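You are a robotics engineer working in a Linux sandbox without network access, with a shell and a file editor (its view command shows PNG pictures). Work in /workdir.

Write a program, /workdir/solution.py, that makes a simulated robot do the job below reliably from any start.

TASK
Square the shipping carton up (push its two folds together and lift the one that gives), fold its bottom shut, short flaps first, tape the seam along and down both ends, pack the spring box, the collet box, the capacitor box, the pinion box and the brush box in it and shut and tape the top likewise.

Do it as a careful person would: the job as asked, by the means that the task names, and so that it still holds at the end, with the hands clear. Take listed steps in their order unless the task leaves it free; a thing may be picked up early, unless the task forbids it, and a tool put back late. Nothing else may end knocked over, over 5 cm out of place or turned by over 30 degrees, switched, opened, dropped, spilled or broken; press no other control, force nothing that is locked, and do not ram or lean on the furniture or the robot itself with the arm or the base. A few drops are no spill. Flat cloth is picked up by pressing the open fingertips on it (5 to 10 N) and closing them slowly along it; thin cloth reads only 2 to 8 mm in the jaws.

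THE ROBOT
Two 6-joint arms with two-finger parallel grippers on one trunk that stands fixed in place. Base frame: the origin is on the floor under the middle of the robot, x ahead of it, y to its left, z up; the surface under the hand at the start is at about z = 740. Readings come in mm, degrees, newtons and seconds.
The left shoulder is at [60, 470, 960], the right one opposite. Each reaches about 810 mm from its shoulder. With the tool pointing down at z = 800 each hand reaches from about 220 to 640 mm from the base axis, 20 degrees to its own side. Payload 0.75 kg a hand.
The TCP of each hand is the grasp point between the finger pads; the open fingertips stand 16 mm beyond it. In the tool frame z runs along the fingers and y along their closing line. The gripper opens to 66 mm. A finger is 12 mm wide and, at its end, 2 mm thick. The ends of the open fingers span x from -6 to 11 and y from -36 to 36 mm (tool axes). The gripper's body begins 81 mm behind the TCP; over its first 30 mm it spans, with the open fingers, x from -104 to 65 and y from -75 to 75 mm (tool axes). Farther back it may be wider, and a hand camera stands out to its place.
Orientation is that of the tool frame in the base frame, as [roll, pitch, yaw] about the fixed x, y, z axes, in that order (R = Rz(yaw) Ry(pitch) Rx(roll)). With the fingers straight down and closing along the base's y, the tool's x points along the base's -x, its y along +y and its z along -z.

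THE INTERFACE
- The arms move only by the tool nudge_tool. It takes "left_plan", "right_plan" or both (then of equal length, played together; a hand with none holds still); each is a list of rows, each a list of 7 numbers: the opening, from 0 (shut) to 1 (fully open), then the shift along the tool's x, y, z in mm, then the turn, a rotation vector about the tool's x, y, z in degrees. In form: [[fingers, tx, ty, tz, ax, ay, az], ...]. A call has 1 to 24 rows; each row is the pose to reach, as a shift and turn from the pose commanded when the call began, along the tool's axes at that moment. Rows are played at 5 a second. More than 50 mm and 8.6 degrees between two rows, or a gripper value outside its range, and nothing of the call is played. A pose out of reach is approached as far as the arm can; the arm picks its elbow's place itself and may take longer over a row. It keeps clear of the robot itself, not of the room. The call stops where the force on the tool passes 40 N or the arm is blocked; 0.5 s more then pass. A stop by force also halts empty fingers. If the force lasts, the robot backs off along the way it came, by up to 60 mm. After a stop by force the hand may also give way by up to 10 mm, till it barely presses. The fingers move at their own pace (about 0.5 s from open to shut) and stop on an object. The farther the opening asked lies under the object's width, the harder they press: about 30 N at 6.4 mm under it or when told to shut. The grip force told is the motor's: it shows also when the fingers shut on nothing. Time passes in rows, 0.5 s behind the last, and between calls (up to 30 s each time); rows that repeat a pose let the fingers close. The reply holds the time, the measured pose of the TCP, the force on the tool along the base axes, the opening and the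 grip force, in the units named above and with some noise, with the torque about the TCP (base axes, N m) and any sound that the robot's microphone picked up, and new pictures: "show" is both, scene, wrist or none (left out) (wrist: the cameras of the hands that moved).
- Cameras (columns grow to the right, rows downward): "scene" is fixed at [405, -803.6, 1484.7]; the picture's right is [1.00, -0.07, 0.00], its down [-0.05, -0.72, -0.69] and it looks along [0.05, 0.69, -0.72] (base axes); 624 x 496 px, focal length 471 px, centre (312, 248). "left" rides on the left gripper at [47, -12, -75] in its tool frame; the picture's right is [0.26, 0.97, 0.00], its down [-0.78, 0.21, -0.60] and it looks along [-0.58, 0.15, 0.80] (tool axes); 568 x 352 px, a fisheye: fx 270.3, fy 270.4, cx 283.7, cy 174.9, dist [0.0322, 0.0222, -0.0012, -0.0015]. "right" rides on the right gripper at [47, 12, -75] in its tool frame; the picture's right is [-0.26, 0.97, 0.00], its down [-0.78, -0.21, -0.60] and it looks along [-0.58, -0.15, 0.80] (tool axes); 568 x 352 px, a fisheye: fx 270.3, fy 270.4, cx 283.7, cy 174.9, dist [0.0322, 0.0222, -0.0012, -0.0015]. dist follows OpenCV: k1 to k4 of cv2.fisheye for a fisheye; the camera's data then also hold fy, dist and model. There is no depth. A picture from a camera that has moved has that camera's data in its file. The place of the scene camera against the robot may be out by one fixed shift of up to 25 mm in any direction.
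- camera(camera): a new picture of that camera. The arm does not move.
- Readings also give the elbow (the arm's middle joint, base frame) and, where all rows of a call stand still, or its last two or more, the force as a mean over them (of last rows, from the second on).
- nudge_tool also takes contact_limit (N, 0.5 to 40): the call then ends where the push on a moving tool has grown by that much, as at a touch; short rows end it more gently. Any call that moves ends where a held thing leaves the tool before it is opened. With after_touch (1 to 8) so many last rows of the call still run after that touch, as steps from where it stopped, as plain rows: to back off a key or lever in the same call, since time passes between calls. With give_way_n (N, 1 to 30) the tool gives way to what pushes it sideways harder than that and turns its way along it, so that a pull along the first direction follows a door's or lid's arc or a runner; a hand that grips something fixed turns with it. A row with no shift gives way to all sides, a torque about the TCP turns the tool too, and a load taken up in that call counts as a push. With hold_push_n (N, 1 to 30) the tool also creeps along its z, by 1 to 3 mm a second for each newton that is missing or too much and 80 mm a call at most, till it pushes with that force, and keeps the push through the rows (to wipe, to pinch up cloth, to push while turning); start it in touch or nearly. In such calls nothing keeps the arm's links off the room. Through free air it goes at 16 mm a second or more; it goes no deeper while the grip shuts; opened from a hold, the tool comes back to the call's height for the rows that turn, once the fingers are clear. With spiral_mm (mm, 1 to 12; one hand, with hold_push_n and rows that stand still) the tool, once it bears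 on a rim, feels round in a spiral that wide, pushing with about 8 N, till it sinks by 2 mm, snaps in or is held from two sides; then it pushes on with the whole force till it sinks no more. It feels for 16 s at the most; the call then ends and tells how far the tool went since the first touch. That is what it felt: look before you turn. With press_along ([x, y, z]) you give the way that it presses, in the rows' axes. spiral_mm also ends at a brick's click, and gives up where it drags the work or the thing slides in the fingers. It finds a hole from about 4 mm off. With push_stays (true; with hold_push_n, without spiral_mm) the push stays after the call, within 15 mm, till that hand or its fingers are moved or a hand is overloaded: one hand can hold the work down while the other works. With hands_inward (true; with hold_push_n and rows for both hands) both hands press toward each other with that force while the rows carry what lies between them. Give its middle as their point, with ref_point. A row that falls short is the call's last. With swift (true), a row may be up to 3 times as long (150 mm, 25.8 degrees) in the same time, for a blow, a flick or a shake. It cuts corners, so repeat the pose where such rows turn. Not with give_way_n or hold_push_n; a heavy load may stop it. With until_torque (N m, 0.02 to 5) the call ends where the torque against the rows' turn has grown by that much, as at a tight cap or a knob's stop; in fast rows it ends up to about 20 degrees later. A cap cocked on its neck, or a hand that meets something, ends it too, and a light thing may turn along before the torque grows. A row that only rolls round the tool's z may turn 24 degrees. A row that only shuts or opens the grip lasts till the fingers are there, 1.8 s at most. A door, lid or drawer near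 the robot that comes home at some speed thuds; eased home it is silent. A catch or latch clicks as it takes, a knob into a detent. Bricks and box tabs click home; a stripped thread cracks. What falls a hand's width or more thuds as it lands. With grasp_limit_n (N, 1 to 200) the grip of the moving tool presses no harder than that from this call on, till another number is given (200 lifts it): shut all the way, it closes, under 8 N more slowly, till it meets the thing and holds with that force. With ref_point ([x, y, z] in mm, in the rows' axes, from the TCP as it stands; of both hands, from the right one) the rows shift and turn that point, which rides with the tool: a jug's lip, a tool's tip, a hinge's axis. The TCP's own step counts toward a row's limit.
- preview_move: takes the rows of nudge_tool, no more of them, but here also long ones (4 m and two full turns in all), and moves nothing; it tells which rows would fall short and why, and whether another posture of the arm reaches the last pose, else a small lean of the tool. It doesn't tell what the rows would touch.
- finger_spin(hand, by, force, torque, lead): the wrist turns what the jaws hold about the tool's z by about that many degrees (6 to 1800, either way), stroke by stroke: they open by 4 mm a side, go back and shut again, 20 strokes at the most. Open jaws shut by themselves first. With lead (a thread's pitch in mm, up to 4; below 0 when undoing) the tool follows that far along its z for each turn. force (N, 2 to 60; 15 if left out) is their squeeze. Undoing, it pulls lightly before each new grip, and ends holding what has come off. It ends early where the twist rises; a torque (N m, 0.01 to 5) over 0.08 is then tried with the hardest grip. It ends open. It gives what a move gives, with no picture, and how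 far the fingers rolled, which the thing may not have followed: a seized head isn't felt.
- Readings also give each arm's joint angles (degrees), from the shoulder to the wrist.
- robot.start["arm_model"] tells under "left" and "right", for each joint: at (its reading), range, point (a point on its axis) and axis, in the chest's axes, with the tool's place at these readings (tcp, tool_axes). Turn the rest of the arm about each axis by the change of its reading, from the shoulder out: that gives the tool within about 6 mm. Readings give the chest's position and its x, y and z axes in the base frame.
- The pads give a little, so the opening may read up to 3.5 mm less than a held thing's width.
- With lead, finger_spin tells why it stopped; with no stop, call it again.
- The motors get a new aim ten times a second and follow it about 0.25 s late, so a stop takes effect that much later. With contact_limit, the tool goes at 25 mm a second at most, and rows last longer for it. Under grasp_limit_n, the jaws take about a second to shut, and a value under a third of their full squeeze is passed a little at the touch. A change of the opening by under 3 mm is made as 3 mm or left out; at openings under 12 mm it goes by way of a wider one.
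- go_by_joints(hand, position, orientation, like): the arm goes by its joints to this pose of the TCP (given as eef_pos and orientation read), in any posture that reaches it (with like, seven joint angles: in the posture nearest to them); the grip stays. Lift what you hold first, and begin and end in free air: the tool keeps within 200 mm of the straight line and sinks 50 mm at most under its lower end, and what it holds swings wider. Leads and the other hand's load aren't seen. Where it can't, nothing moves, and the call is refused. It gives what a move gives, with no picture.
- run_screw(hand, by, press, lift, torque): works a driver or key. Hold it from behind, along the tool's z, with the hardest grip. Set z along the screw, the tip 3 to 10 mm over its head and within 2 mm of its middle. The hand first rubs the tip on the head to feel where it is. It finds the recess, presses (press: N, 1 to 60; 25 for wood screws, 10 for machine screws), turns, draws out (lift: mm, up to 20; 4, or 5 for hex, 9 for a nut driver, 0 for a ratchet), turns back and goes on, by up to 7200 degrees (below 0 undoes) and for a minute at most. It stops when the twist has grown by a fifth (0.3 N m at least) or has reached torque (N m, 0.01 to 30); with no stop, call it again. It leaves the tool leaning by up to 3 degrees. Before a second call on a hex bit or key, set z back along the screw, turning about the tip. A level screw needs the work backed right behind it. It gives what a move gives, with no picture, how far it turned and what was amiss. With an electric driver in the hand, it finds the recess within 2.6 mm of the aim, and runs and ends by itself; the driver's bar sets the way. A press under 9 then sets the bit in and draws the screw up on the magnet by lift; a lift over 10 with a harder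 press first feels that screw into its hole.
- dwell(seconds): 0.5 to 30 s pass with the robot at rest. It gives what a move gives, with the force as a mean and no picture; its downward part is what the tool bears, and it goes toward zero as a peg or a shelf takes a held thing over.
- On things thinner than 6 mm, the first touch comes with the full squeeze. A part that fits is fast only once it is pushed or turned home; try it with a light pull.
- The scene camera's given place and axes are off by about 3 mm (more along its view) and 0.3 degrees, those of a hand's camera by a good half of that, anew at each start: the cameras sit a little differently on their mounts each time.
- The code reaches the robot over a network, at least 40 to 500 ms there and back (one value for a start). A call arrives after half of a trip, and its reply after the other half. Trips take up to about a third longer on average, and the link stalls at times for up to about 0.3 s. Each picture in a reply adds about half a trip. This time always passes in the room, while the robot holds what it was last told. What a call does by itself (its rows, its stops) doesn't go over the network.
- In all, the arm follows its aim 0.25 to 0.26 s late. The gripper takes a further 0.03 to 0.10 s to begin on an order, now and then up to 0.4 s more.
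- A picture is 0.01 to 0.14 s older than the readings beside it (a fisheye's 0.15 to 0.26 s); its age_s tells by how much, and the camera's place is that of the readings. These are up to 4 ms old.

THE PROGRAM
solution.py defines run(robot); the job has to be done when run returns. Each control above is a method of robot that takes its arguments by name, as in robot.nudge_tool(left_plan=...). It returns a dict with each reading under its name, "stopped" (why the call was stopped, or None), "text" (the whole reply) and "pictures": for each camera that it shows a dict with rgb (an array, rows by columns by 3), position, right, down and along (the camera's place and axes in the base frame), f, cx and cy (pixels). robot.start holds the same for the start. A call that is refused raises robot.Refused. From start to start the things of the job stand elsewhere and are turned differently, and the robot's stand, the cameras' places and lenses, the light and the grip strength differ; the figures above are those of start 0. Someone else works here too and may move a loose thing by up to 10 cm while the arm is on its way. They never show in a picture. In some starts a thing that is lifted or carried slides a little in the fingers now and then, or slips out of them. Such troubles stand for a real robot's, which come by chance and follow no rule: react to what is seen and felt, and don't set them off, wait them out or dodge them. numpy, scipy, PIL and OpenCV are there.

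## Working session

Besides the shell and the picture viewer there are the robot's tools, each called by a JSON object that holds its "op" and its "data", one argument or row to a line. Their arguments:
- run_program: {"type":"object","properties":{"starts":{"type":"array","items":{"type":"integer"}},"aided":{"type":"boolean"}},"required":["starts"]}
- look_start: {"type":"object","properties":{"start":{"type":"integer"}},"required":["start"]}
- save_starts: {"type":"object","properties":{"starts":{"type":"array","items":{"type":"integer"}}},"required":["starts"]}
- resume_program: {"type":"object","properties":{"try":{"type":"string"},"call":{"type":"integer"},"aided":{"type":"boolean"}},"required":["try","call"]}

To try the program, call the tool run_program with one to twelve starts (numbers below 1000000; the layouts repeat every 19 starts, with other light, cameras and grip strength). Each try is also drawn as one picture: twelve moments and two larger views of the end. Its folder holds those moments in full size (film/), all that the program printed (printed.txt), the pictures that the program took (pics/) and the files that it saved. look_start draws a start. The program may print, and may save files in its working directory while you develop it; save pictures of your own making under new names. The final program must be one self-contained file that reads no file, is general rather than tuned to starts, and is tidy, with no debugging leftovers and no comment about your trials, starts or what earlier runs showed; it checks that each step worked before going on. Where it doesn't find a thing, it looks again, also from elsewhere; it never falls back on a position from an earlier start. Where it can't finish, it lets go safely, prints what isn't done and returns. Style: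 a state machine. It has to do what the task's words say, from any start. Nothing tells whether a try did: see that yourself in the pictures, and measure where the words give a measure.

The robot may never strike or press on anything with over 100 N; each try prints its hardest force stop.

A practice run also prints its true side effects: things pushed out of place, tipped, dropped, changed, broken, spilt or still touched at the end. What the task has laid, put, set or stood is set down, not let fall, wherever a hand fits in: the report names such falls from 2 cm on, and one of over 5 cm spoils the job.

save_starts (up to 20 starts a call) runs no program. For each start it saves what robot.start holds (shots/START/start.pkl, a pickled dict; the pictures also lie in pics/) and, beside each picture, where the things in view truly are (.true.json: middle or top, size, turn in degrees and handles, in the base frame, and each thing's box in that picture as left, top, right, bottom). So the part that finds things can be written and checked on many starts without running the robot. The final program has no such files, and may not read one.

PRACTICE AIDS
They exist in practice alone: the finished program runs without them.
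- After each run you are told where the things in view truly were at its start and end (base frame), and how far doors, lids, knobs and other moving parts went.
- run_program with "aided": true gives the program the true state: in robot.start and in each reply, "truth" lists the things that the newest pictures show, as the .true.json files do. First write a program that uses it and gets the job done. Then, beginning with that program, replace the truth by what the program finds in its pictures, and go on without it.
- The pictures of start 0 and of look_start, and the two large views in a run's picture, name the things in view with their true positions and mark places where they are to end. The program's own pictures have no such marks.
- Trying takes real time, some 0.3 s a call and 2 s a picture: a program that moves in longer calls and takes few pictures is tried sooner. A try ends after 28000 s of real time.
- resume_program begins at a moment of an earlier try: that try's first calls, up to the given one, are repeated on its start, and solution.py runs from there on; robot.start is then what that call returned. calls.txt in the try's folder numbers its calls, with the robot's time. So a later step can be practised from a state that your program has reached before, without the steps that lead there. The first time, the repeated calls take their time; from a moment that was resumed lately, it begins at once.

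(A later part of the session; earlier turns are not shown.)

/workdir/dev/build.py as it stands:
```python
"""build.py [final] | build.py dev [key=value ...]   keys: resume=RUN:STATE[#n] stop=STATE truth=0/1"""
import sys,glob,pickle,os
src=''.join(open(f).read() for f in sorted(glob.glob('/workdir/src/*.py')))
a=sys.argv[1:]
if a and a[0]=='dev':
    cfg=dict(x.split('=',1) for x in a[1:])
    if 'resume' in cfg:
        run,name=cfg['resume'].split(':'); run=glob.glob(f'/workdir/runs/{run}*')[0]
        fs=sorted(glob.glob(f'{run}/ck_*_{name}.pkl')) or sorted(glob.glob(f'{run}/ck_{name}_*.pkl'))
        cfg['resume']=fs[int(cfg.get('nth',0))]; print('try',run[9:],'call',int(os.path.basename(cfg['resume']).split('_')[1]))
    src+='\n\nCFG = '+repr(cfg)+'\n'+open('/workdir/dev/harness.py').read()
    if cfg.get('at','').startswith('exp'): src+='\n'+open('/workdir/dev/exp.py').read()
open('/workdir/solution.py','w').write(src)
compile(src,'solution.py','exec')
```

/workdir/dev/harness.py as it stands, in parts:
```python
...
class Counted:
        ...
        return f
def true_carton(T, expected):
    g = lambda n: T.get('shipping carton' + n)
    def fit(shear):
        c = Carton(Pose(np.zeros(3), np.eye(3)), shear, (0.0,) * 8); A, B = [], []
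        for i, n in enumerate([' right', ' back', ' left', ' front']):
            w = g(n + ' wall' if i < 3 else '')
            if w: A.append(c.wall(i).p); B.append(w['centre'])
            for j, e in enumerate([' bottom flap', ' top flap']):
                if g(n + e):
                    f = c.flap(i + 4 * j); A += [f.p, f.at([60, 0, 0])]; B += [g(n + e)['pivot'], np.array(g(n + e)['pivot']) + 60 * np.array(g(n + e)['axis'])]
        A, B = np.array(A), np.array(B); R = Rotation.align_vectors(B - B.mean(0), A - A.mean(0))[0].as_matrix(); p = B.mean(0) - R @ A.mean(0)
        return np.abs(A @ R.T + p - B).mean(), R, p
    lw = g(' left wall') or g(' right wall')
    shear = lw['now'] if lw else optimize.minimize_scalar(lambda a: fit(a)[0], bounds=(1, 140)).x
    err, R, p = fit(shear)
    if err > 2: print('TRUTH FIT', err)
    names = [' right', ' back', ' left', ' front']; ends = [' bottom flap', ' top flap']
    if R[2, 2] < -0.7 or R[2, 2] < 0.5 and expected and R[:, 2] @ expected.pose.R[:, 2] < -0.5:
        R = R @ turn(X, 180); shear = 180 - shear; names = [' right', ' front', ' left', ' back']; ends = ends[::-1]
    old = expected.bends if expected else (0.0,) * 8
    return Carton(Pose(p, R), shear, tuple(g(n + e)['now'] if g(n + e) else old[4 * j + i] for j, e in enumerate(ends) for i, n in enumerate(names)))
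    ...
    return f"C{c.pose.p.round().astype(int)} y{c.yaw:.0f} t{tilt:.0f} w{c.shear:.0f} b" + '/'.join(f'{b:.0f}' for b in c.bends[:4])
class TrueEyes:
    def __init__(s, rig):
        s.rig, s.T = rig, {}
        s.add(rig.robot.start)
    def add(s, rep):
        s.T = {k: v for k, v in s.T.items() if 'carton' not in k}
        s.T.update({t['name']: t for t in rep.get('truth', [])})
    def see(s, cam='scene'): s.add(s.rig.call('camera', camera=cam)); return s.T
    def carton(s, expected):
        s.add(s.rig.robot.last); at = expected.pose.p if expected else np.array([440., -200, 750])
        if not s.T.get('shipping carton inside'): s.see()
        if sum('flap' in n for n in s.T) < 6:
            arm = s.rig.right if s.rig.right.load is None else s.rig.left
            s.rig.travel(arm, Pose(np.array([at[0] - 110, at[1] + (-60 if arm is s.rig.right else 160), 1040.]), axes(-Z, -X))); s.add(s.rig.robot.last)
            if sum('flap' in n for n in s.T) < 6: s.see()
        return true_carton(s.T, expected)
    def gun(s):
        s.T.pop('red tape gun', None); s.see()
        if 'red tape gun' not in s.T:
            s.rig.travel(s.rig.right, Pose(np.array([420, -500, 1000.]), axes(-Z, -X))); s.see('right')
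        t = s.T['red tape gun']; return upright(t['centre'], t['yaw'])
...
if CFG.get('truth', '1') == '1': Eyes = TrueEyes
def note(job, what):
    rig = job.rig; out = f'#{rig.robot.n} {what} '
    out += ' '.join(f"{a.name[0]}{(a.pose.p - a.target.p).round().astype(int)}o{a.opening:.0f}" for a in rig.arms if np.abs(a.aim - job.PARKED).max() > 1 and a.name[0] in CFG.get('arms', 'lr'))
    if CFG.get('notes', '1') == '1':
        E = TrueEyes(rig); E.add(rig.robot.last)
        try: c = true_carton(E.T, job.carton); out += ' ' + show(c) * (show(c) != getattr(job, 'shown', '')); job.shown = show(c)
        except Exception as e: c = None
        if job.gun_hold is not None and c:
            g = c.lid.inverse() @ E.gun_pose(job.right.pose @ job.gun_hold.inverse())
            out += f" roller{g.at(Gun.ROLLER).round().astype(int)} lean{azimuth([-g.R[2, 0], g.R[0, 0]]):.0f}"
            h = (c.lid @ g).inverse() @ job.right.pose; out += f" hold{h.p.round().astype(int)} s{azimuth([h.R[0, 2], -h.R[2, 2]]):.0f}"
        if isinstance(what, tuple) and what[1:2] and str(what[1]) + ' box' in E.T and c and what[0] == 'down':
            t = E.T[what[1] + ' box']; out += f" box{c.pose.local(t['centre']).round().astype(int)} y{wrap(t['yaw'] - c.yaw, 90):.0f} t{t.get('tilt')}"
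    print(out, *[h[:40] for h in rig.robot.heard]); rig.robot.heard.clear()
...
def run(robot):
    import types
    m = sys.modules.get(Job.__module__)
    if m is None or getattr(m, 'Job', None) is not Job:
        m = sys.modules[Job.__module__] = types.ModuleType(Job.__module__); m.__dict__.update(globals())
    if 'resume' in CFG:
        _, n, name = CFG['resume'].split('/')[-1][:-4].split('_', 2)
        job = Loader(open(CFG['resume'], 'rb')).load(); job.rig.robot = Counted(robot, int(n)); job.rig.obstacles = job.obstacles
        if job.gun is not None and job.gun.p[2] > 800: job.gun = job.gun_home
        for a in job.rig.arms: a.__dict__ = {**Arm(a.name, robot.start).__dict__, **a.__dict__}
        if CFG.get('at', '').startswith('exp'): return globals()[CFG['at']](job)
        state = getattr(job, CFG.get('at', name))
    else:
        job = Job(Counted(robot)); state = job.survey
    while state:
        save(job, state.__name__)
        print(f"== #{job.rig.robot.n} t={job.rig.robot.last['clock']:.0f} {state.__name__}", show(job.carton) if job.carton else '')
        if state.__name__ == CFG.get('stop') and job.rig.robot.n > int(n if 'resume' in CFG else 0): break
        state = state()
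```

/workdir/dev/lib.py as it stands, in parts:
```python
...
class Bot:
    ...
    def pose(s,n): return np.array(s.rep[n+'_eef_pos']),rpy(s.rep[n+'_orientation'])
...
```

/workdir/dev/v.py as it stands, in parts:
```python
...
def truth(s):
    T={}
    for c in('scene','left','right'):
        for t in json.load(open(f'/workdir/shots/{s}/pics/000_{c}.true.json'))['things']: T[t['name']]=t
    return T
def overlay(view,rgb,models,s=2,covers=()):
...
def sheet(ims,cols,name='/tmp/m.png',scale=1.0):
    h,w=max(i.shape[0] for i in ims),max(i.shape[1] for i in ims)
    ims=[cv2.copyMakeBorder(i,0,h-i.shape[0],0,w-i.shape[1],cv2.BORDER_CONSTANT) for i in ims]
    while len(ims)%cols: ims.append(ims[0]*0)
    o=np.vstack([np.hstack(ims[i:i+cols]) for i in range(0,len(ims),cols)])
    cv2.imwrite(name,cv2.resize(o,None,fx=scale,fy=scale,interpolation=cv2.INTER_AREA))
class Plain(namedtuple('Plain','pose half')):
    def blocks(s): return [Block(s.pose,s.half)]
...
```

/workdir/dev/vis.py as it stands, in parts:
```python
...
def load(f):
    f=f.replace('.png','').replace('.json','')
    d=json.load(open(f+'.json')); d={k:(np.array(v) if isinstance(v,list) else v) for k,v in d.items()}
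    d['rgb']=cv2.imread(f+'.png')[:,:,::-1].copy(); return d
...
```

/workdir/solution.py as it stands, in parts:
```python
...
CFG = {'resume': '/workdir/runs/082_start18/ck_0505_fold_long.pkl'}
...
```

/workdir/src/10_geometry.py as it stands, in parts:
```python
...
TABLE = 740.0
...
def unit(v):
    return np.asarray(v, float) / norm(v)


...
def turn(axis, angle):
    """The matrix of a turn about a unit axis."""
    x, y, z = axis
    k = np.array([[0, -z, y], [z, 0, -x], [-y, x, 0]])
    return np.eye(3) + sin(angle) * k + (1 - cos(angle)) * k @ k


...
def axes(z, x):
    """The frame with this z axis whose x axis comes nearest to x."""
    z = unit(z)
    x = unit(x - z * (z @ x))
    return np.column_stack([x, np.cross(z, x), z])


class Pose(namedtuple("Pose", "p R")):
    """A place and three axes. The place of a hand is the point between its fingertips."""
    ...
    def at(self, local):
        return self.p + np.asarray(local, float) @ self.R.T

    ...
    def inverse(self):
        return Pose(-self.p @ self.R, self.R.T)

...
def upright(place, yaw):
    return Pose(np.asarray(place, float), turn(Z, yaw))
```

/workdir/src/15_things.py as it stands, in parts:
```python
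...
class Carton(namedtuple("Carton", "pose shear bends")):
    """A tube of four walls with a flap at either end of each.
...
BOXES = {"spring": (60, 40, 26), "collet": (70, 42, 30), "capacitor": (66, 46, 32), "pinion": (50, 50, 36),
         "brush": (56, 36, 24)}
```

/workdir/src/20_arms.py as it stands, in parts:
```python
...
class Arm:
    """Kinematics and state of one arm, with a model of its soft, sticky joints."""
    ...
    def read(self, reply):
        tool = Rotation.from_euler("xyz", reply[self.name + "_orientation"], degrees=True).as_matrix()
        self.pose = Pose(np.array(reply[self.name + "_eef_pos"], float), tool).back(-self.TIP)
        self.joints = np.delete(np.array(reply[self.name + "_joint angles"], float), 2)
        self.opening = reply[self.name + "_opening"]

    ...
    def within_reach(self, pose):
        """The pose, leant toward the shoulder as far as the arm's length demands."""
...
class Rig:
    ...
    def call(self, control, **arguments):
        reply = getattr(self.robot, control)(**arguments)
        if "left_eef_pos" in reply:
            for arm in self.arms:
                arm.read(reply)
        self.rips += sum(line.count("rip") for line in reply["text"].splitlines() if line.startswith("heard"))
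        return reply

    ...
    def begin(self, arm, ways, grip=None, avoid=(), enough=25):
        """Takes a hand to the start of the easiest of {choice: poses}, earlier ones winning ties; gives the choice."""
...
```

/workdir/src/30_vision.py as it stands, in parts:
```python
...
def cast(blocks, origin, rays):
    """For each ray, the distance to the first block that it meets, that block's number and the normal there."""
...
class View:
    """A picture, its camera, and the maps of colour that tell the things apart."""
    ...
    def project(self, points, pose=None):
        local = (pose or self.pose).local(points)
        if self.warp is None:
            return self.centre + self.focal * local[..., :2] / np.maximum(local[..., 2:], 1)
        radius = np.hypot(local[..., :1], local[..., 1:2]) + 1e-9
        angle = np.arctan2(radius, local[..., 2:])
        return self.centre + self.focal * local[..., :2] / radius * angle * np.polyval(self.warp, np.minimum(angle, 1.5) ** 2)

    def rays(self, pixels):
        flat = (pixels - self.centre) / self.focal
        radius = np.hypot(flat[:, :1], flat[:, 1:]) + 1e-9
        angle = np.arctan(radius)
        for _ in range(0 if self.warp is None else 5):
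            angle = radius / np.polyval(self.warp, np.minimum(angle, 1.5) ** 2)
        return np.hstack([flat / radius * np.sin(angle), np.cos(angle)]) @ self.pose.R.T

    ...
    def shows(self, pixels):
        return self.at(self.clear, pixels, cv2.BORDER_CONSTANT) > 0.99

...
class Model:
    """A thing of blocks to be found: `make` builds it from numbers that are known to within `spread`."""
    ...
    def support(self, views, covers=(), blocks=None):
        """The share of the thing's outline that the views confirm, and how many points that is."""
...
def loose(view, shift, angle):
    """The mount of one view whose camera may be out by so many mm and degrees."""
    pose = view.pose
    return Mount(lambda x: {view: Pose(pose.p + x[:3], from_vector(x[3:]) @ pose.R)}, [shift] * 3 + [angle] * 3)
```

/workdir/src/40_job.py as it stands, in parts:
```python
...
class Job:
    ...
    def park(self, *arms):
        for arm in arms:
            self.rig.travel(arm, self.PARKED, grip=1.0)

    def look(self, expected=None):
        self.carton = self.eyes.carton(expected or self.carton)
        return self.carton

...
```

View /tmp/m.png

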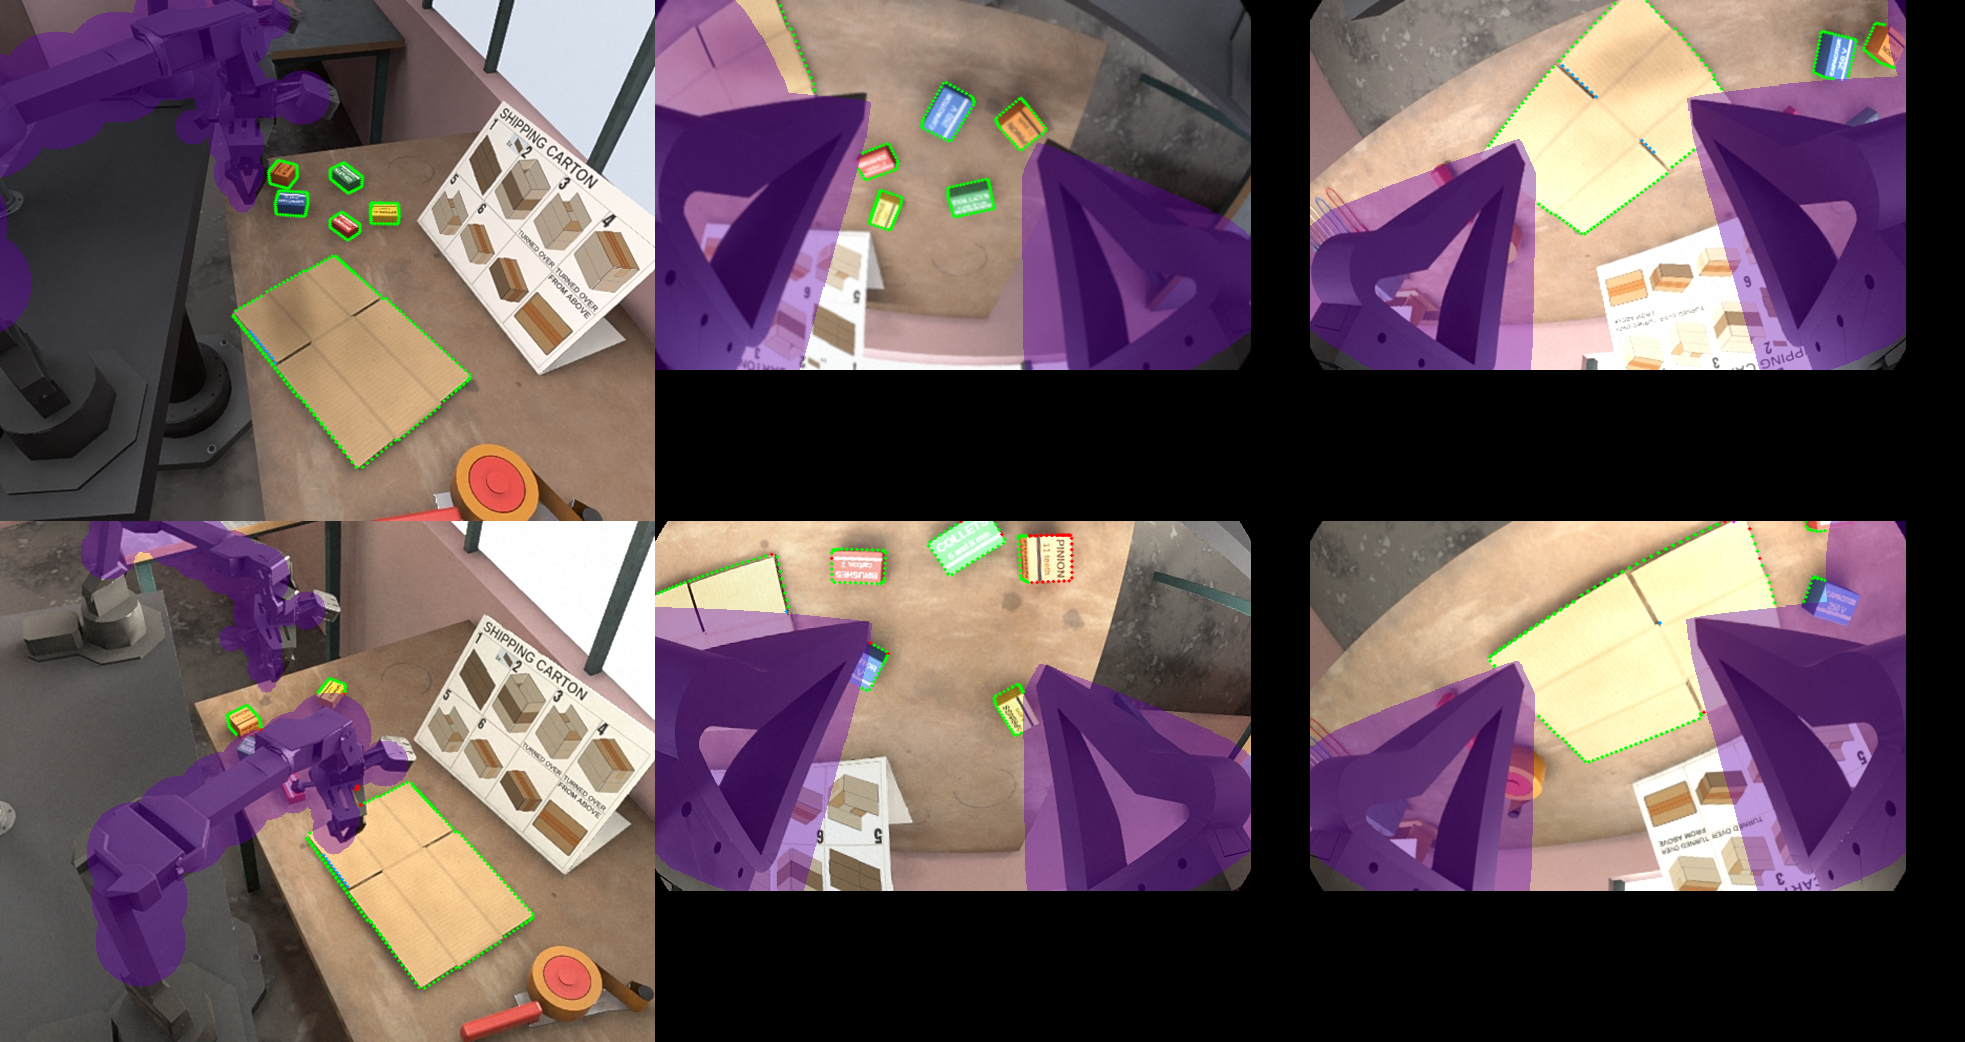

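```bash
cd /workdir; cat > dev/exp.py <<'E'
def peering(place, target, roll=0.0):
    sight = unit(target - place)
    R = axes(sight, -unit(sight * [1, 1, 0])) @ turn(Z, roll) @ turn(Y, 22)
    return Pose(place + R @ [-47, 0, 91], R)
def exp(job):
    rig = job.rig; job.park(*rig.arms); job.look(); job.gun = job.eyes.gun(); job.park(rig.right); c = job.carton.pose.p
    record(job, 'flat', ('scene',))
    for arm, s in ((job.left, 1), (job.right, -1)):
        t = c + [0, 50, 0] * np.array(s > 0)
        for (x, y, z, roll) in ((400, 150, 1120, 0), (220, 200, 1080, 0), (300, 100, 1000, 50), (300, 100, 1000, -50), (480, 220, 1000, 0), (430, 60, 1050, 110), (430, 60, 1050, -110), (350, 30, 1050, 180), (330, 150, 950, 0), (400, 150, 1120, 0)):
            p = np.array([x, y if s > 0 else -y - 250, z], float); pose = peering(p, t, roll)
            try:
                rig.begin(arm, {0: [arm.within_reach(pose)]}, 1.0); record(job, 'flat', (arm.name,))
            except Setback as e: print(arm.name, p, roll, e)
        job.park(arm)
E
python - <<'E'
s=open('/workdir/dev/harness.py').read()
s=s.replace("def note(job, what):",'''def record(job, what, cams=('scene', 'left', 'right')):
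    rig = job.rig; pics = {}; T = {}
    for c in cams:
        rep = rig.call('camera', camera=c); p = dict(rep['pictures'][c]); p['rgb'] = cv2.imencode('.png', np.asarray(p['rgb'])[:, :, ::-1])[1].tobytes(); pics[c] = p
        T.update({t['name']: t for t in rep.get('truth', [])})
    last = {k: v for k, v in rig.robot.last.items() if k not in ('pictures', 'truth', 'text')}
    T = {**{t['name']: t for t in rig.robot.last.get('truth', [])}, **T}
    plain = lambda v: None if v is None else [plain(u) if isinstance(u, Pose) else u for u in v]
    pickle.dump(dict(what=what, pics=pics, truth=T, last=last, expected=plain(job.carton), taped=job.taped, gun_hold=plain(job.gun_hold), aims=[a.aim for a in rig.arms]), open(f'rec_{rig.robot.n:04d}.pkl', 'wb'))
def note(job, what):''')
s=s.replace("        job = Job(Counted(robot)); state = job.survey\n","        job = Job(Counted(robot)); state = job.survey\n        if CFG.get('at', '').startswith('exp'): return globals()[CFG['at']](job)\n")
open('/workdir/dev/harness.py','w').write(s)
s=open('/workdir/src/40_job.py').read()
open('/workdir/src/40_job.py','w').write(s)
E
python dev/build.py dev at=exp
```

```text
(no output)
```

{"op": "run_program", "data": {
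  "starts": [0,13,16],
  "aided": true
}}

```text
start 0: the program ran to its end; ended at 160 s after 62 calls; force stops 0; side effects: none; picture: runs/085_start0/film.png
truly, at the start (base frame, mm): shipping carton middle [422.0, -254.0, 742.0], turned -56.0 degrees; spring box middle [583.0, 19.0, 753.0], turned 175.0 degrees; shipping carton inside top [387.0, -278.0, 818.0], turned -56.0 degrees; collet box middle [509.0, 152.0, 755.0], turned 123.0 degrees; capacitor box middle [377.0, 64.0, 756.0], turned 170.0 degrees; pinion box middle [358.0, 172.0, 758.0], turned -117.0 degrees; brush box middle [491.0, -15.0, 752.0], turned 129.0 degrees; shipping carton left bottom flap middle [334.0, -271.0, 748.0], turned to 0.0 degrees (shut 90.0, open 0.0); shipping carton front bottom flap middle [350.0, -302.0, 742.0], turned to 0.0 degrees (shut 90.0, open 0.0); shipping carton left wall middle [402.0, -225.0, 748.0], turned to 2.0 degrees (shut 90.0, open 0.0); shipping carton left top flap middle [471.0, -179.0, 748.0], turned to 0.0 degrees (shut 90.0, open 0.0); shipping carton front top flap middle [494.0, -206.0, 742.0], turned to 0.0 degrees (shut 90.0, open 0.0); shipping carton back bottom flap middle [433.0, -427.0, 751.0], turned to 0.0 degrees (shut 90.0, open 0.0); shipping carton back wall middle [505.0, -379.0, 751.0], turned to 178.0 degrees (shut 90.0, open 0.0); shipping carton right bottom flap middle [456.0, -454.0, 744.0], turned to -0.0 degrees (shut 90.0, open 0.0); shipping carton right wall middle [524.0, -408.0, 744.0], turned to 2.0 degrees (shut 90.0, open 0.0)
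truly, at the end (base frame, mm): shipping carton middle [422.0, -254.0, 742.0], turned -56.0 degrees; spring box middle [583.0, 19.0, 753.0], turned 175.0 degrees; shipping carton inside top [387.0, -278.0, 818.0], turned -56.0 degrees; collet box middle [509.0, 152.0, 755.0], turned 123.0 degrees; capacitor box middle [377.0, 64.0, 756.0], turned 170.0 degrees; pinion box middle [358.0, 172.0, 758.0], turned -117.0 degrees; brush box middle [491.0, -15.0, 752.0], turned 129.0 degrees; shipping carton back bottom flap middle [433.0, -427.0, 751.0], turned to 0.0 degrees (shut 90.0, open 0.0); shipping carton right bottom flap middle [456.0, -454.0, 744.0], turned to -0.0 degrees (shut 90.0, open 0.0)
truly, parts that move: shipping carton left bottom flap turns from 90 (shut) to 0 (open) degrees: 0 at the start, 0 to 0 on the way, 0 at the end; shipping carton front bottom flap turns from 90 (shut) to 0 (open) degrees: 0 at the start, 0 to 0 on the way, 0 at the end; shipping carton left wall turns from 90 (shut) to 0 (open) degrees: 2 at the start, 2 to 2 on the way, 2 at the end; shipping carton left top flap turns from 90 (shut) to 0 (open) degrees: 0 at the start, 0 to 0 on the way, 0 at the end; shipping carton front top flap turns from 90 (shut) to 0 (open) degrees: 0 at the start, 0 to 0 on the way, 0 at the end; shipping carton back bottom flap turns from 90 (shut) to 0 (open) degrees: 0 at the start, 0 to 0 on the way, 0 at the end; shipping carton back wall turns from 90 (shut) to 0 (open) degrees: 178 at the start, 178 to 178 on the way, 178 at the end; shipping carton right bottom flap turns from 90 (shut) to 0 (open) degrees: -0 at the start, -0 to -0 on the way, -0 at the end

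start 13: the program ran to its end; ended at 155 s after 60 calls; force stops 0; side effects: none; picture: runs/085_start13/film.png
truly, at the start (base frame, mm): shipping carton middle [468.0, -157.0, 742.0], turned -81.0 degrees; spring box middle [299.0, 15.0, 753.0], turned -166.0 degrees; shipping carton inside top [426.0, -164.0, 818.0], turned -81.0 degrees; collet box middle [334.0, 137.0, 755.0], turned 130.0 degrees; capacitor box middle [383.0, 19.0, 756.0], turned -81.0 degrees; pinion box middle [474.0, 189.0, 758.0], turned -179.0 degrees; brush box middle [493.0, 88.0, 752.0], turned -100.0 degrees; shipping carton back bottom flap middle [406.0, -319.0, 751.0], turned to 0.0 degrees (shut 90.0, open 0.0); shipping carton front bottom flap middle [382.0, -171.0, 742.0], turned to 0.0 degrees (shut 90.0, open 0.0); shipping carton back wall middle [491.0, -305.0, 751.0], turned to 178.0 degrees (shut 90.0, open 0.0); shipping carton left bottom flap middle [381.0, -135.0, 748.0], turned to 0.0 degrees (shut 90.0, open 0.0); shipping carton left wall middle [462.0, -122.0, 748.0], turned to 2.0 degrees (shut 90.0, open 0.0); shipping carton back top flap middle [576.0, -292.0, 751.0], turned to 0.0 degrees (shut 90.0, open 0.0); shipping carton front top flap middle [553.0, -144.0, 742.0], turned to 0.0 degrees (shut 90.0, open 0.0); shipping carton left top flap middle [544.0, -110.0, 748.0], turned to 0.0 degrees (shut 90.0, open 0.0); red tape gun middle [552.0, -537.0, 769.0], turned 14.0 degrees
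truly, at the end (base frame, mm): shipping carton middle [468.0, -157.0, 742.0], turned -81.0 degrees; spring box middle [299.0, 15.0, 753.0], turned -166.0 degrees; shipping carton inside top [426.0, -164.0, 818.0], turned -81.0 degrees; collet box middle [334.0, 137.0, 755.0], turned 130.0 degrees; capacitor box middle [383.0, 19.0, 756.0], turned -81.0 degrees; pinion box middle [474.0, 189.0, 758.0], turned -179.0 degrees; brush box middle [493.0, 88.0, 752.0], turned -100.0 degrees
truly, parts that move: shipping carton back bottom flap turns from 90 (shut) to 0 (open) degrees: 0 at the start, 0 to 0 on the way, 0 at the end; shipping carton front bottom flap turns from 90 (shut) to 0 (open) degrees: 0 at the start, 0 to 0 on the way, 0 at the end; shipping carton back wall turns from 90 (shut) to 0 (open) degrees: 178 at the start, 178 to 178 on the way, 178 at the end; shipping carton left bottom flap turns from 90 (shut) to 0 (open) degrees: 0 at the start, 0 to 0 on the way, 0 at the end; shipping carton left wall turns from 90 (shut) to 0 (open) degrees: 2 at the start, 2 to 2 on the way, 2 at the end; shipping carton back top flap turns from 90 (shut) to 0 (open) degrees: 0 at the start, 0 to 0 on the way, 0 at the end; shipping carton front top flap turns from 90 (shut) to 0 (open) degrees: 0 at the start, 0 to 0 on the way, 0 at the end; shipping carton left top flap turns from 90 (shut) to 0 (open) degrees: 0 at the start, 0 to 0 on the way, 0 at the end

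start 16: the program ran to its end; ended at 171 s after 63 calls; force stops 0; side effects: none; picture: runs/085_start16/film.png
truly, at the start (base frame, mm): shipping carton middle [496.0, -186.0, 742.0], turned -73.0 degrees; spring box middle [493.0, 232.0, 753.0], turned -134.0 degrees; shipping carton inside top [456.0, -198.0, 818.0], turned -73.0 degrees; collet box middle [298.0, 104.0, 755.0], turned 137.0 degrees; capacitor box middle [464.0, 4.0, 756.0], turned 71.0 degrees; pinion box middle [289.0, 193.0, 758.0], turned 21.0 degrees; brush box middle [348.0, -7.0, 752.0], turned -83.0 degrees; shipping carton front bottom flap middle [414.0, -211.0, 742.0], turned to 0.0 degrees (shut 90.0, open 0.0); shipping carton left bottom flap middle [407.0, -177.0, 748.0], turned to 0.0 degrees (shut 90.0, open 0.0); shipping carton back bottom flap middle [458.0, -355.0, 751.0], turned to 0.0 degrees (shut 90.0, open 0.0); shipping carton left wall middle [486.0, -152.0, 748.0], turned to 2.0 degrees (shut 90.0, open 0.0); shipping carton back wall middle [540.0, -329.0, 751.0], turned to 178.0 degrees (shut 90.0, open 0.0); shipping carton left top flap middle [565.0, -128.0, 748.0], turned to 0.0 degrees (shut 90.0, open 0.0); shipping carton front top flap middle [579.0, -161.0, 742.0], turned to 0.0 degrees (shut 90.0, open 0.0); shipping carton back top flap middle [623.0, -304.0, 751.0], turned to 0.0 degrees (shut 90.0, open 0.0)
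truly, at the end (base frame, mm): shipping carton middle [496.0, -186.0, 742.0], turned -73.0 degrees; spring box middle [493.0, 232.0, 753.0], turned -134.0 degrees; shipping carton inside top [456.0, -198.0, 818.0], turned -73.0 degrees; collet box middle [298.0, 104.0, 755.0], turned 137.0 degrees; capacitor box middle [464.0, 4.0, 756.0], turned 71.0 degrees; pinion box middle [289.0, 193.0, 758.0], turned 21.0 degrees; brush box middle [348.0, -7.0, 752.0], turned -83.0 degrees
truly, parts that move: shipping carton front bottom flap turns from 90 (shut) to 0 (open) degrees: 0 at the start, 0 to 0 on the way, 0 at the end; shipping carton left bottom flap turns from 90 (shut) to 0 (open) degrees: 0 at the start, 0 to 0 on the way, 0 at the end; shipping carton back bottom flap turns from 90 (shut) to 0 (open) degrees: 0 at the start, 0 to 0 on the way, 0 at the end; shipping carton left wall turns from 90 (shut) to 0 (open) degrees: 2 at the start, 2 to 2 on the way, 2 at the end; shipping carton back wall turns from 90 (shut) to 0 (open) degrees: 178 at the start, 178 to 178 on the way, 178 at the end; shipping carton left top flap turns from 90 (shut) to 0 (open) degrees: 0 at the start, 0 to 0 on the way, 0 at the end; shipping carton front top flap turns from 90 (shut) to 0 (open) degrees: 0 at the start, 0 to 0 on the way, 0 at the end; shipping carton back top flap turns from 90 (shut) to 0 (open) degrees: 0 at the start, 0 to 0 on the way, 0 at the end
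```

```bash
cd /workdir; cat >> dev/v.py <<'E'
h=open('/workdir/dev/harness.py').read(); exec(h[h.index('def true_carton'):h.index('class TrueEyes')])
def recs(run):
    for f in sorted(glob.glob(f'/workdir/runs/{run}/rec_*.pkl')):
        r=pickle.load(open(f,'rb')); r['n']=int(f[-8:-4])
        for p in r['pics'].values(): p['rgb']=cv2.imdecode(np.frombuffer(p['rgb'],np.uint8),1)[:,:,::-1]
        r['arms']=[Arm(n,r['last']) for n in('left','right')]
        e=r['expected']; r['expected']=e and Carton(Pose(*e[0]),e[1],e[2])
        yield r
E
cat > /tmp/t2.py <<'E'
exec(open('/workdir/dev/v.py').read())
out={}
for s in(0,13,16):
    T=truth(s); R=list(recs(f'085_start{s}'))
    for r in R: T.update(r['truth'])
    c=true_carton(T,None); ims=[]
    models=[Model('carton',lambda x:c,[],9)]+[Model(n,lambda x,n=n:Plain(upright(T[n+' box']['centre'],T[n+' box']['yaw']),np.array(BOXES[n])/2),[],6) for n in BOXES]
    for r in R:
        (n,p),=r['pics'].items(); v=View(n,p,r['arms']); p0=v.pose
        px=v.project(np.array(list(itertools.product(range(380,620,10),range(-600,330,10),[TABLE])))); px=px[v.shows(px)]; px=px[cast(c.blocks(),v.pose.p,v.rays(px))[0]>1e5]
        v.table=np.median(v.at(v.chroma,px),0)
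        m=loose(v,15,0.3 if n=='scene' else 4); fit(models,[v],[m],[28,28,20,14,10,7,5,3,3,3])
        a=r['arms'][n=='right']; tip=(v.pose@p0.inverse()).at(a.pose.p)-a.pose.p
        print(s,n[0],a.joints.round(),m.x[:3].round(),m.x[3:],'tip',tip.round(),'tool',m.x[3:]@a.pose.R,'%.2f %d'%models[0].support([v]),v.table*100)
        out.setdefault((s,n),[]).append((a.joints,tuple(a.pose),tuple(p0),tuple(v.pose),r['aims'][n=='right'],models[0].support([v])[0]))
        if s==16: ims.append(overlay(v,p['rgb'],models,1))
sheet(ims[1:17],4,scale=0.85); pickle.dump(out,open('/tmp/cal.pkl','wb'))
E
python /tmp/t2.py
```

```text
0 s [-25. -45. 120.  -0.  85.   0.] [-5. -5. -1.] [-0.1  0.   0.1] tip [-7. -6. -3.] tool [ 0.   0.1 -0.1] 0.99 177 [18.5 15.1]
0 l [ 42.  19.  64.  17.  75. -40.] [0. 3. 1.] [-1.9  4.3  4.2] tip [2. 3. 1.] tool [ 2.2 -1.2 -5.8] 1.00 167 [16. 13.]
0 l [ 59. -14. 115.   3.  44.  -5.] [-3. -2.  2.] [-1.8  4.5  5.2] tip [-1.  1.  0.] tool [ 0.9  0.5 -7. ] 0.99 115 [15.5 13. ]
0 l [ 66.  11. 106. -43.  25.  -8.] [ 5.  7. -6.] [-3.   4.2  5.7] tip [10.  9. -5.] tool [ 0.7  0.9 -7.6] 1.00 102 [16.4 14.5]
0 l [ 46.  15. 100.  51.  40. -12.] [ 5. -3.  9.] [-1.3  5.1  4.4] tip [ 5. -0.  6.] tool [ 1.3 -0.2 -6.7] 0.99 117 [15.4 12.6]
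0 l [ 26.  24.  81.  42.  63. -83.] [1. 1. 2.] [-2.3  4.7  4.1] tip [4. 0. 5.] tool [ 0.8 -2.4 -6.1] 0.99 138 [16.4 13.6]
0 l [  50.   20.   96.   49.   10. -173.] [  6.   8. -12.] [-4.1  5.9  3.2] tip [ 6.  4. -5.] tool [-1.  -0.7 -7.8] 0.99 142 [16.3 12.9]
0 l [35. 41. 58. 59. 72. 36.] [17.  5.  2.] [-0.9  6.   2.3] tip [11.  4.  2.] tool [ 1.8  2.3 -5.8] 0.99 139 [15.5 12.8]
0 l [ 52.  19. 106. 128.  20.  44.] [13.  8. -1.] [-3.8  5.1  2.8] tip [10.  3.  3.] tool [ 0.3  1.7 -6.7] 1.00 171 [15.5 12.8]
0 l [ 47.  12. 112.  47.  24. -64.] [ 5. -1.  2.] [-2.8  5.4  4.7] tip [9. 1. 2.] tool [ 1.3 -1.1 -7.5] 1.00 168 [16.3 13.3]
0 l [ 42.  19.  65.  17.  75. -40.] [ 2.  2. -0.] [-2.1  4.4  4.1] tip [3. 2. 1.] tool [ 2.3 -1.4 -5.8] 1.00 167 [16.  13.1]
0 r [ 18.   6.  86.  -4.  93. -35.] [ 4. -1.  4.] [-1.2  2.2  3.1] tip [-1. -1.  2.] tool [-0.7  2.3 -3.2] 0.99 101 [16.9 15.4]
0 r [  8. -37. 131.   7.  69. -22.] [ 1. -7.  0.] [-1.4  1.3  3.8] tip [-2. -4. -2.] tool [-0.6  1.9 -3.8] 1.00 100 [16.3 15.6]
0 r [ 11. -12. 133.  25.  44.  29.] [ 0. -1.  1.] [-1.3  0.9  4. ] tip [-1.  1. -0.] tool [ 1.5  1.7 -3.6] 1.00 77 [16.7 15.5]
0 r [ 40.  -6. 126. -29.  55.  -1.] [ 3. -3.  4.] [-3.2  1.4  2.3] tip [ 1. -5.  2.] tool [ 0.5  2.2 -3.5] 0.97 90 [17.3 16.5]
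0 r [  4.  15.  95.  10.  71. -96.] [5. 0. 2.] [-0.7  1.7  3.6] tip [-2. -0.  1.] tool [-2.4  0.5 -3.3] 1.00 73 [17.1 16. ]
0 r [ 15.  -2. 116.  18.  46. 125.] [ 1. -3. -3.] [-0.9  0.9  3.7] tip [-0. -5. -3.] tool [ 1.8 -0.9 -3.3] 1.00 67 [15.3 13.8]
0 r [ 36.  16.  91. -24.  80. -56.] [ 1. -1.  3.] [-2.3  1.8  2.2] tip [-2. -4.  2.] tool [-0.9  1.8 -3.1] 0.99 77 [17.3 16.1]
0 r [ 52.  -5. 127. -53.  55. -80.] [ 8. -3.  4.] [-3.7  0.9  1.5] tip [ 7. -9.  3.] tool [-1.8  0.3 -3.7] 0.95 77 [16.9 15.8]
0 r [ 15.  -2. 129.   7.  38. -22.] [ 2. -5.  1.] [-1.3  1.3  3.9] tip [-2. -2. -1.] tool [-0.7  1.8 -3.9] 0.97 60 [16.5 15.4]
0 r [ 17.   6.  86.  -4.  93. -35.] [ 5. -1.  4.] [-1.2  2.3  3.1] tip [-0. -1.  3.] tool [-0.7  2.4 -3.2] 0.99 101 [16.7 15.6]
13 s [-26. -45. 120.   0.  85.  -1.] [ 5. 11.  2.] [ 0.5  0.1 -0.1] tip [ 5. 14.  4.] tool [-0.4 -0.2  0.2] 1.00 137 [17.9 19.1]
13 l [ 43.  22.  61.  11.  80. -34.] [-1.  4.  1.] [-1.6  3.7  2.8] tip [-1.  4.  1.] tool [ 2.7 -0.7 -4.1] 1.00 118 [20.8 19.4]
13 l [ 60. -13. 113.  -3.  48.   5.] [0. 2. 2.] [-1.5  4.2  3.5] tip [ 0.  5. -1.] tool [ 1.7  1.1 -5.3] 1.00 128 [19.9 19. ]
13 l [ 67.  14. 101. -41.  36.  -5.] [ 1.  6. -4.] [-2.   2.9  4.9] tip [ 5.  8. -4.] tool [ 1.   1.3 -5.8] 0.99 122 [22.4 20.5]
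13 l [ 47.  14. 101.  41.  37.   5.] [ 6. -1. 10.] [-1.6  5.   3.1] tip [4. 0. 7.] tool [ 1.7  1.3 -5.8] 1.00 173 [19.7 18.5]
13 l [ 27.  25.  79.  36.  63. -76.] [-0.  1.  2.] [-2.1  3.8  2.6] tip [ 1. -0.  4.] tool [ 1.5 -2.1 -4.4] 0.99 133 [26.2 19.8]
13 l [  52.   20.   92.   -2.   17. -128.] [ 5. 10. -6.] [-2.4  4.3  3.5] tip [ 5.  7. -3.] tool [ 0.3 -0.8 -6. ] 0.99 129 [21.4 19.6]
13 l [36. 40. 58. 51. 70. 46.] [4. 5. 6.] [-1.7  3.8  1.8] tip [-0.  3.  6.] tool [ 1.7  2.2 -3.6] 1.00 115 [20.8 19.3]
13 l [ 56.  16. 106. 151.   4.  27.] [12.  7.  2.] [-4.7  3.5  2.6] tip [10.  1.  5.] tool [-0.3  2.1 -6. ] 1.00 112 [26.1 18.9]
13 l [ 48.  13. 110.  30.  23. -42.] [2. 0. 3.] [-2.2  4.6  3.5] tip [4. 2. 2.] tool [ 1.8 -0.1 -5.9] 1.00 105 [20.7 19.3]
13 l [ 43.  22.  60.  11.  81. -33.] [0. 4. 2.] [-1.6  3.9  2.7] tip [-1.  4.  2.] tool [ 2.9 -0.6 -4. ] 1.00 119 [20.6 19.3]
13 r [ 16.   2.  90.   4.  86. -49.] [ 3. -0. -5.] [ 0.8 -1.9  2.2] tip [ 4.  2. -3.] tool [ 1.2 -1.5 -2.3] 0.99 94 [12.1 13.9]
13 r [  6. -39. 132.  14.  68. -37.] [ 2. -0. -3.] [-0.3 -2.6  1.8] tip [4. 1. 0.] tool [ 1.1 -1.8 -2.4] 1.00 119 [15.1 15.9]
13 r [ 11. -10. 130.  35.  47.   0.] [ 2.  1. -1.] [-0.8 -2.3  0.9] tip [5. 1. 1.] tool [ 0.2 -1.6 -2. ] 1.00 78 [11.4 12.7]
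13 r [ 42. -13. 134. -32.  40. -14.] [1. 6. 2.] [ 0.5 -0.2  2.7] tip [-1.  9.  2.] tool [-0.1 -1.8 -2.1] 1.00 76 [12.5 13.8]
13 r [ -0.  15.  94.  22.  72. -98.] [ 2.  1. -5.] [-0.1 -2.6  1.2] tip [ 4.  1. -5.] tool [ 2.   0.1 -2.1] 0.99 84 [11.6 12.9]
13 r [ 9. 14. 95. 34. 74. 47.] [-5. -2. -6.] [ 0.8 -3.3  0.9] tip [ 1. -0. -5.] tool [-2.2 -1.1 -2.5] 1.00 75 [14.5 15.9]
13 r [  30.   -4.  119.  -13.   34. -126.] [-4.  7.  1.] [ 0.2 -2.4  2.1] tip [-1.  8.  2.] tool [ 1.8  1.6 -2. ] 1.00 80 [12.7 15.3]
13 r [  40.  -16.  139.  -49.   18. -118.] [-2.  7.  3.] [ 0.4 -0.4  2.8] tip [-2.  9.  3.] tool [ 2.1  0.5 -1.7] 1.00 127 [12.7 14.7]
13 r [ 13.  -6. 133.  27.  34. -55.] [-1. -1. -3.] [-0.6 -3.   1.2] tip [ 1.  0. -0.] tool [ 1.8 -1.5 -2.3] 1.00 77 [14.4 16.3]
13 r [ 16.   2.  90.   3.  85. -49.] [ 3.  1. -4.] [ 0.7 -1.9  2.4] tip [ 4.  4. -3.] tool [ 1.2 -1.4 -2.5] 1.00 95 [12.2 13.9]
16 s [-25. -45. 120.  -0.  85.  -0.] [-11.  -5.  -2.] [0.1 0.3 0.2] tip [-20.  -4.   0.] tool [-0.3  0.2 -0.1] 0.99 170 [19.9 21.8]
16 l [ 43.  21.  62.  12.  76. -30.] [6. 9. 2.] [-0.6  2.7 -1.5] tip [2. 8. 1.] tool [3.1 0.3 0.2] 0.94 117 [16.5 18.6]
16 l [ 60. -14. 115.  -5.  45.   9.] [ 2.  7. -1.] [0.9 2.4 0.5] tip [ 1.  8. -5.] tool [ 0.9  2.1 -1.2] 0.99 120 [14.3 16.9]
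16 l [ 67.  14. 102. -47.  35.   3.] [ 8. 14. -3.] [1.  1.3 2.3] tip [ 9. 17. -6.] tool [ 0.8  2.3 -1.5] 0.97 106 [15.7 20.6]
16 l [ 47.  13. 103.  45.  32.   2.] [9. 6. 3.] [-1.1  2.4 -0.4] tip [6. 4. 2.] tool [ 1.4  1.7 -1.5] 0.98 127 [16.3 18.2]
16 l [ 27.  24.  81.  37.  59. -73.] [6. 5. 2.] [-1.9  1.9 -1. ] tip [3. 3. 4.] tool [ 2.2 -1.7 -0.5] 0.89 118 [16.8 18. ]
16 l [  53.   21.   93.  -24.   15. -100.] [16. 16. -8.] [0.  2.5 1.2] tip [14. 16. -9.] tool [ 1.3 -1.2 -2.1] 1.00 126 [15.4 19.4]
16 l [35. 36. 67. 56. 60. 43.] [9. 8. 4.] [-2.1  1.5 -1.4] tip [5. 5. 6.] tool [ 0.7  2.8 -0.2] 0.74 91 [16.8 18.4]
16 l [  57.   18.  107. -168.   11.  -12.] [16. 13. -1.] [-3.  -0.6  1.9] tip [19.  9.  2.] tool [ 1.2  2.8 -1.9] 1.00 105 [17.1 18.9]
16 l [ 48.  12. 111.  29.  19. -39.] [ 1. 13. 11.] [0.1 3.  0.1] tip [-1. 13.  8.] tool [ 1.9  1.5 -1.8] 0.85 88 [14.  15.4]
16 l [ 43.  20.  63.  11.  76. -30.] [6. 9. 3.] [-0.5  2.8 -1.5] tip [1. 8. 2.] tool [3.1 0.4 0.2] 0.98 120 [16.6 18.8]
16 r [ 15.   3.  88.   3.  85. -35.] [ 2.  6. -2.] [-1.9 -2.7  0.4] tip [ 6.  4. -1.] tool [ 3.2 -0.2 -0.7] 0.98 126 [17.6 20.2]
16 r [  6. -40. 133.  12.  65. -30.] [-3.  6. -1.] [-2.7 -3.  -0.3] tip [-0.  3.  1.] tool [ 3.7 -1.1 -1.4] 0.97 112 [16.5 19.4]
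16 r [ 11. -13. 134.  36.  40.   7.] [-4. -1. -5.] [-2.4 -2.7  0.4] tip [-1. -4. -2.] tool [ 1.2 -2.6 -2.3] 0.99 77 [17.3 20.2]
16 r [ 43. -11. 132. -38.  44.   0.] [-9. 10. -4.] [ 0.5 -2.8  2.5] tip [-7. 14.  0.] tool [ 2.1 -2.8 -1.6] 0.94 74 [18.1 20.5]
16 r [  1.  15.  94.  19.  68. -86.] [-1.  5.  1.] [-2.9 -1.9  0.1] tip [ 1.  1. -2.] tool [ 2.3  2.5 -0.8] 1.00 89 [18.5 22. ]
16 r [  9.   6. 108.  36.  55.  66.] [-4.  2. -6.] [-2.4 -2.1 -0.3] tip [ 0. -2. -6.] tool [-1.2 -2.6 -1.3] 1.00 66 [17.1 19.9]
16 r [ 36.   2. 113. -33.  46. -82.] [-5. 17.  3.] [-0.9 -2.4  2.8] tip [-3. 17.  4.] tool [ 2.3  1.4 -2.6] 0.99 68 [18.9 22.6]
16 r [ 46. -12. 138. -73.  30. -84.] [-13.   9.  -3.] [ 0.6 -0.8  4.2] tip [-13.  13.  -3.] tool [ 3.5  0.9 -2.3] 0.97 111 [19.  22.1]
16 r [ 13.  -6. 133.  22.  29. -41.] [-17.   2.  -6.] [-1.6 -4.3 -0.3] tip [-12.   0.  -1.] tool [ 3.6 -2.5 -1.6] 0.73 72 [17.5 20.4]
16 r [ 15.   3.  89.   2.  85. -35.] [ 3.  5. -2.] [-1.8 -2.5  0.6] tip [ 7.  3. -1.] tool [ 3.  -0.2 -0.8] 1.00 128 [17.5 20.2]
```

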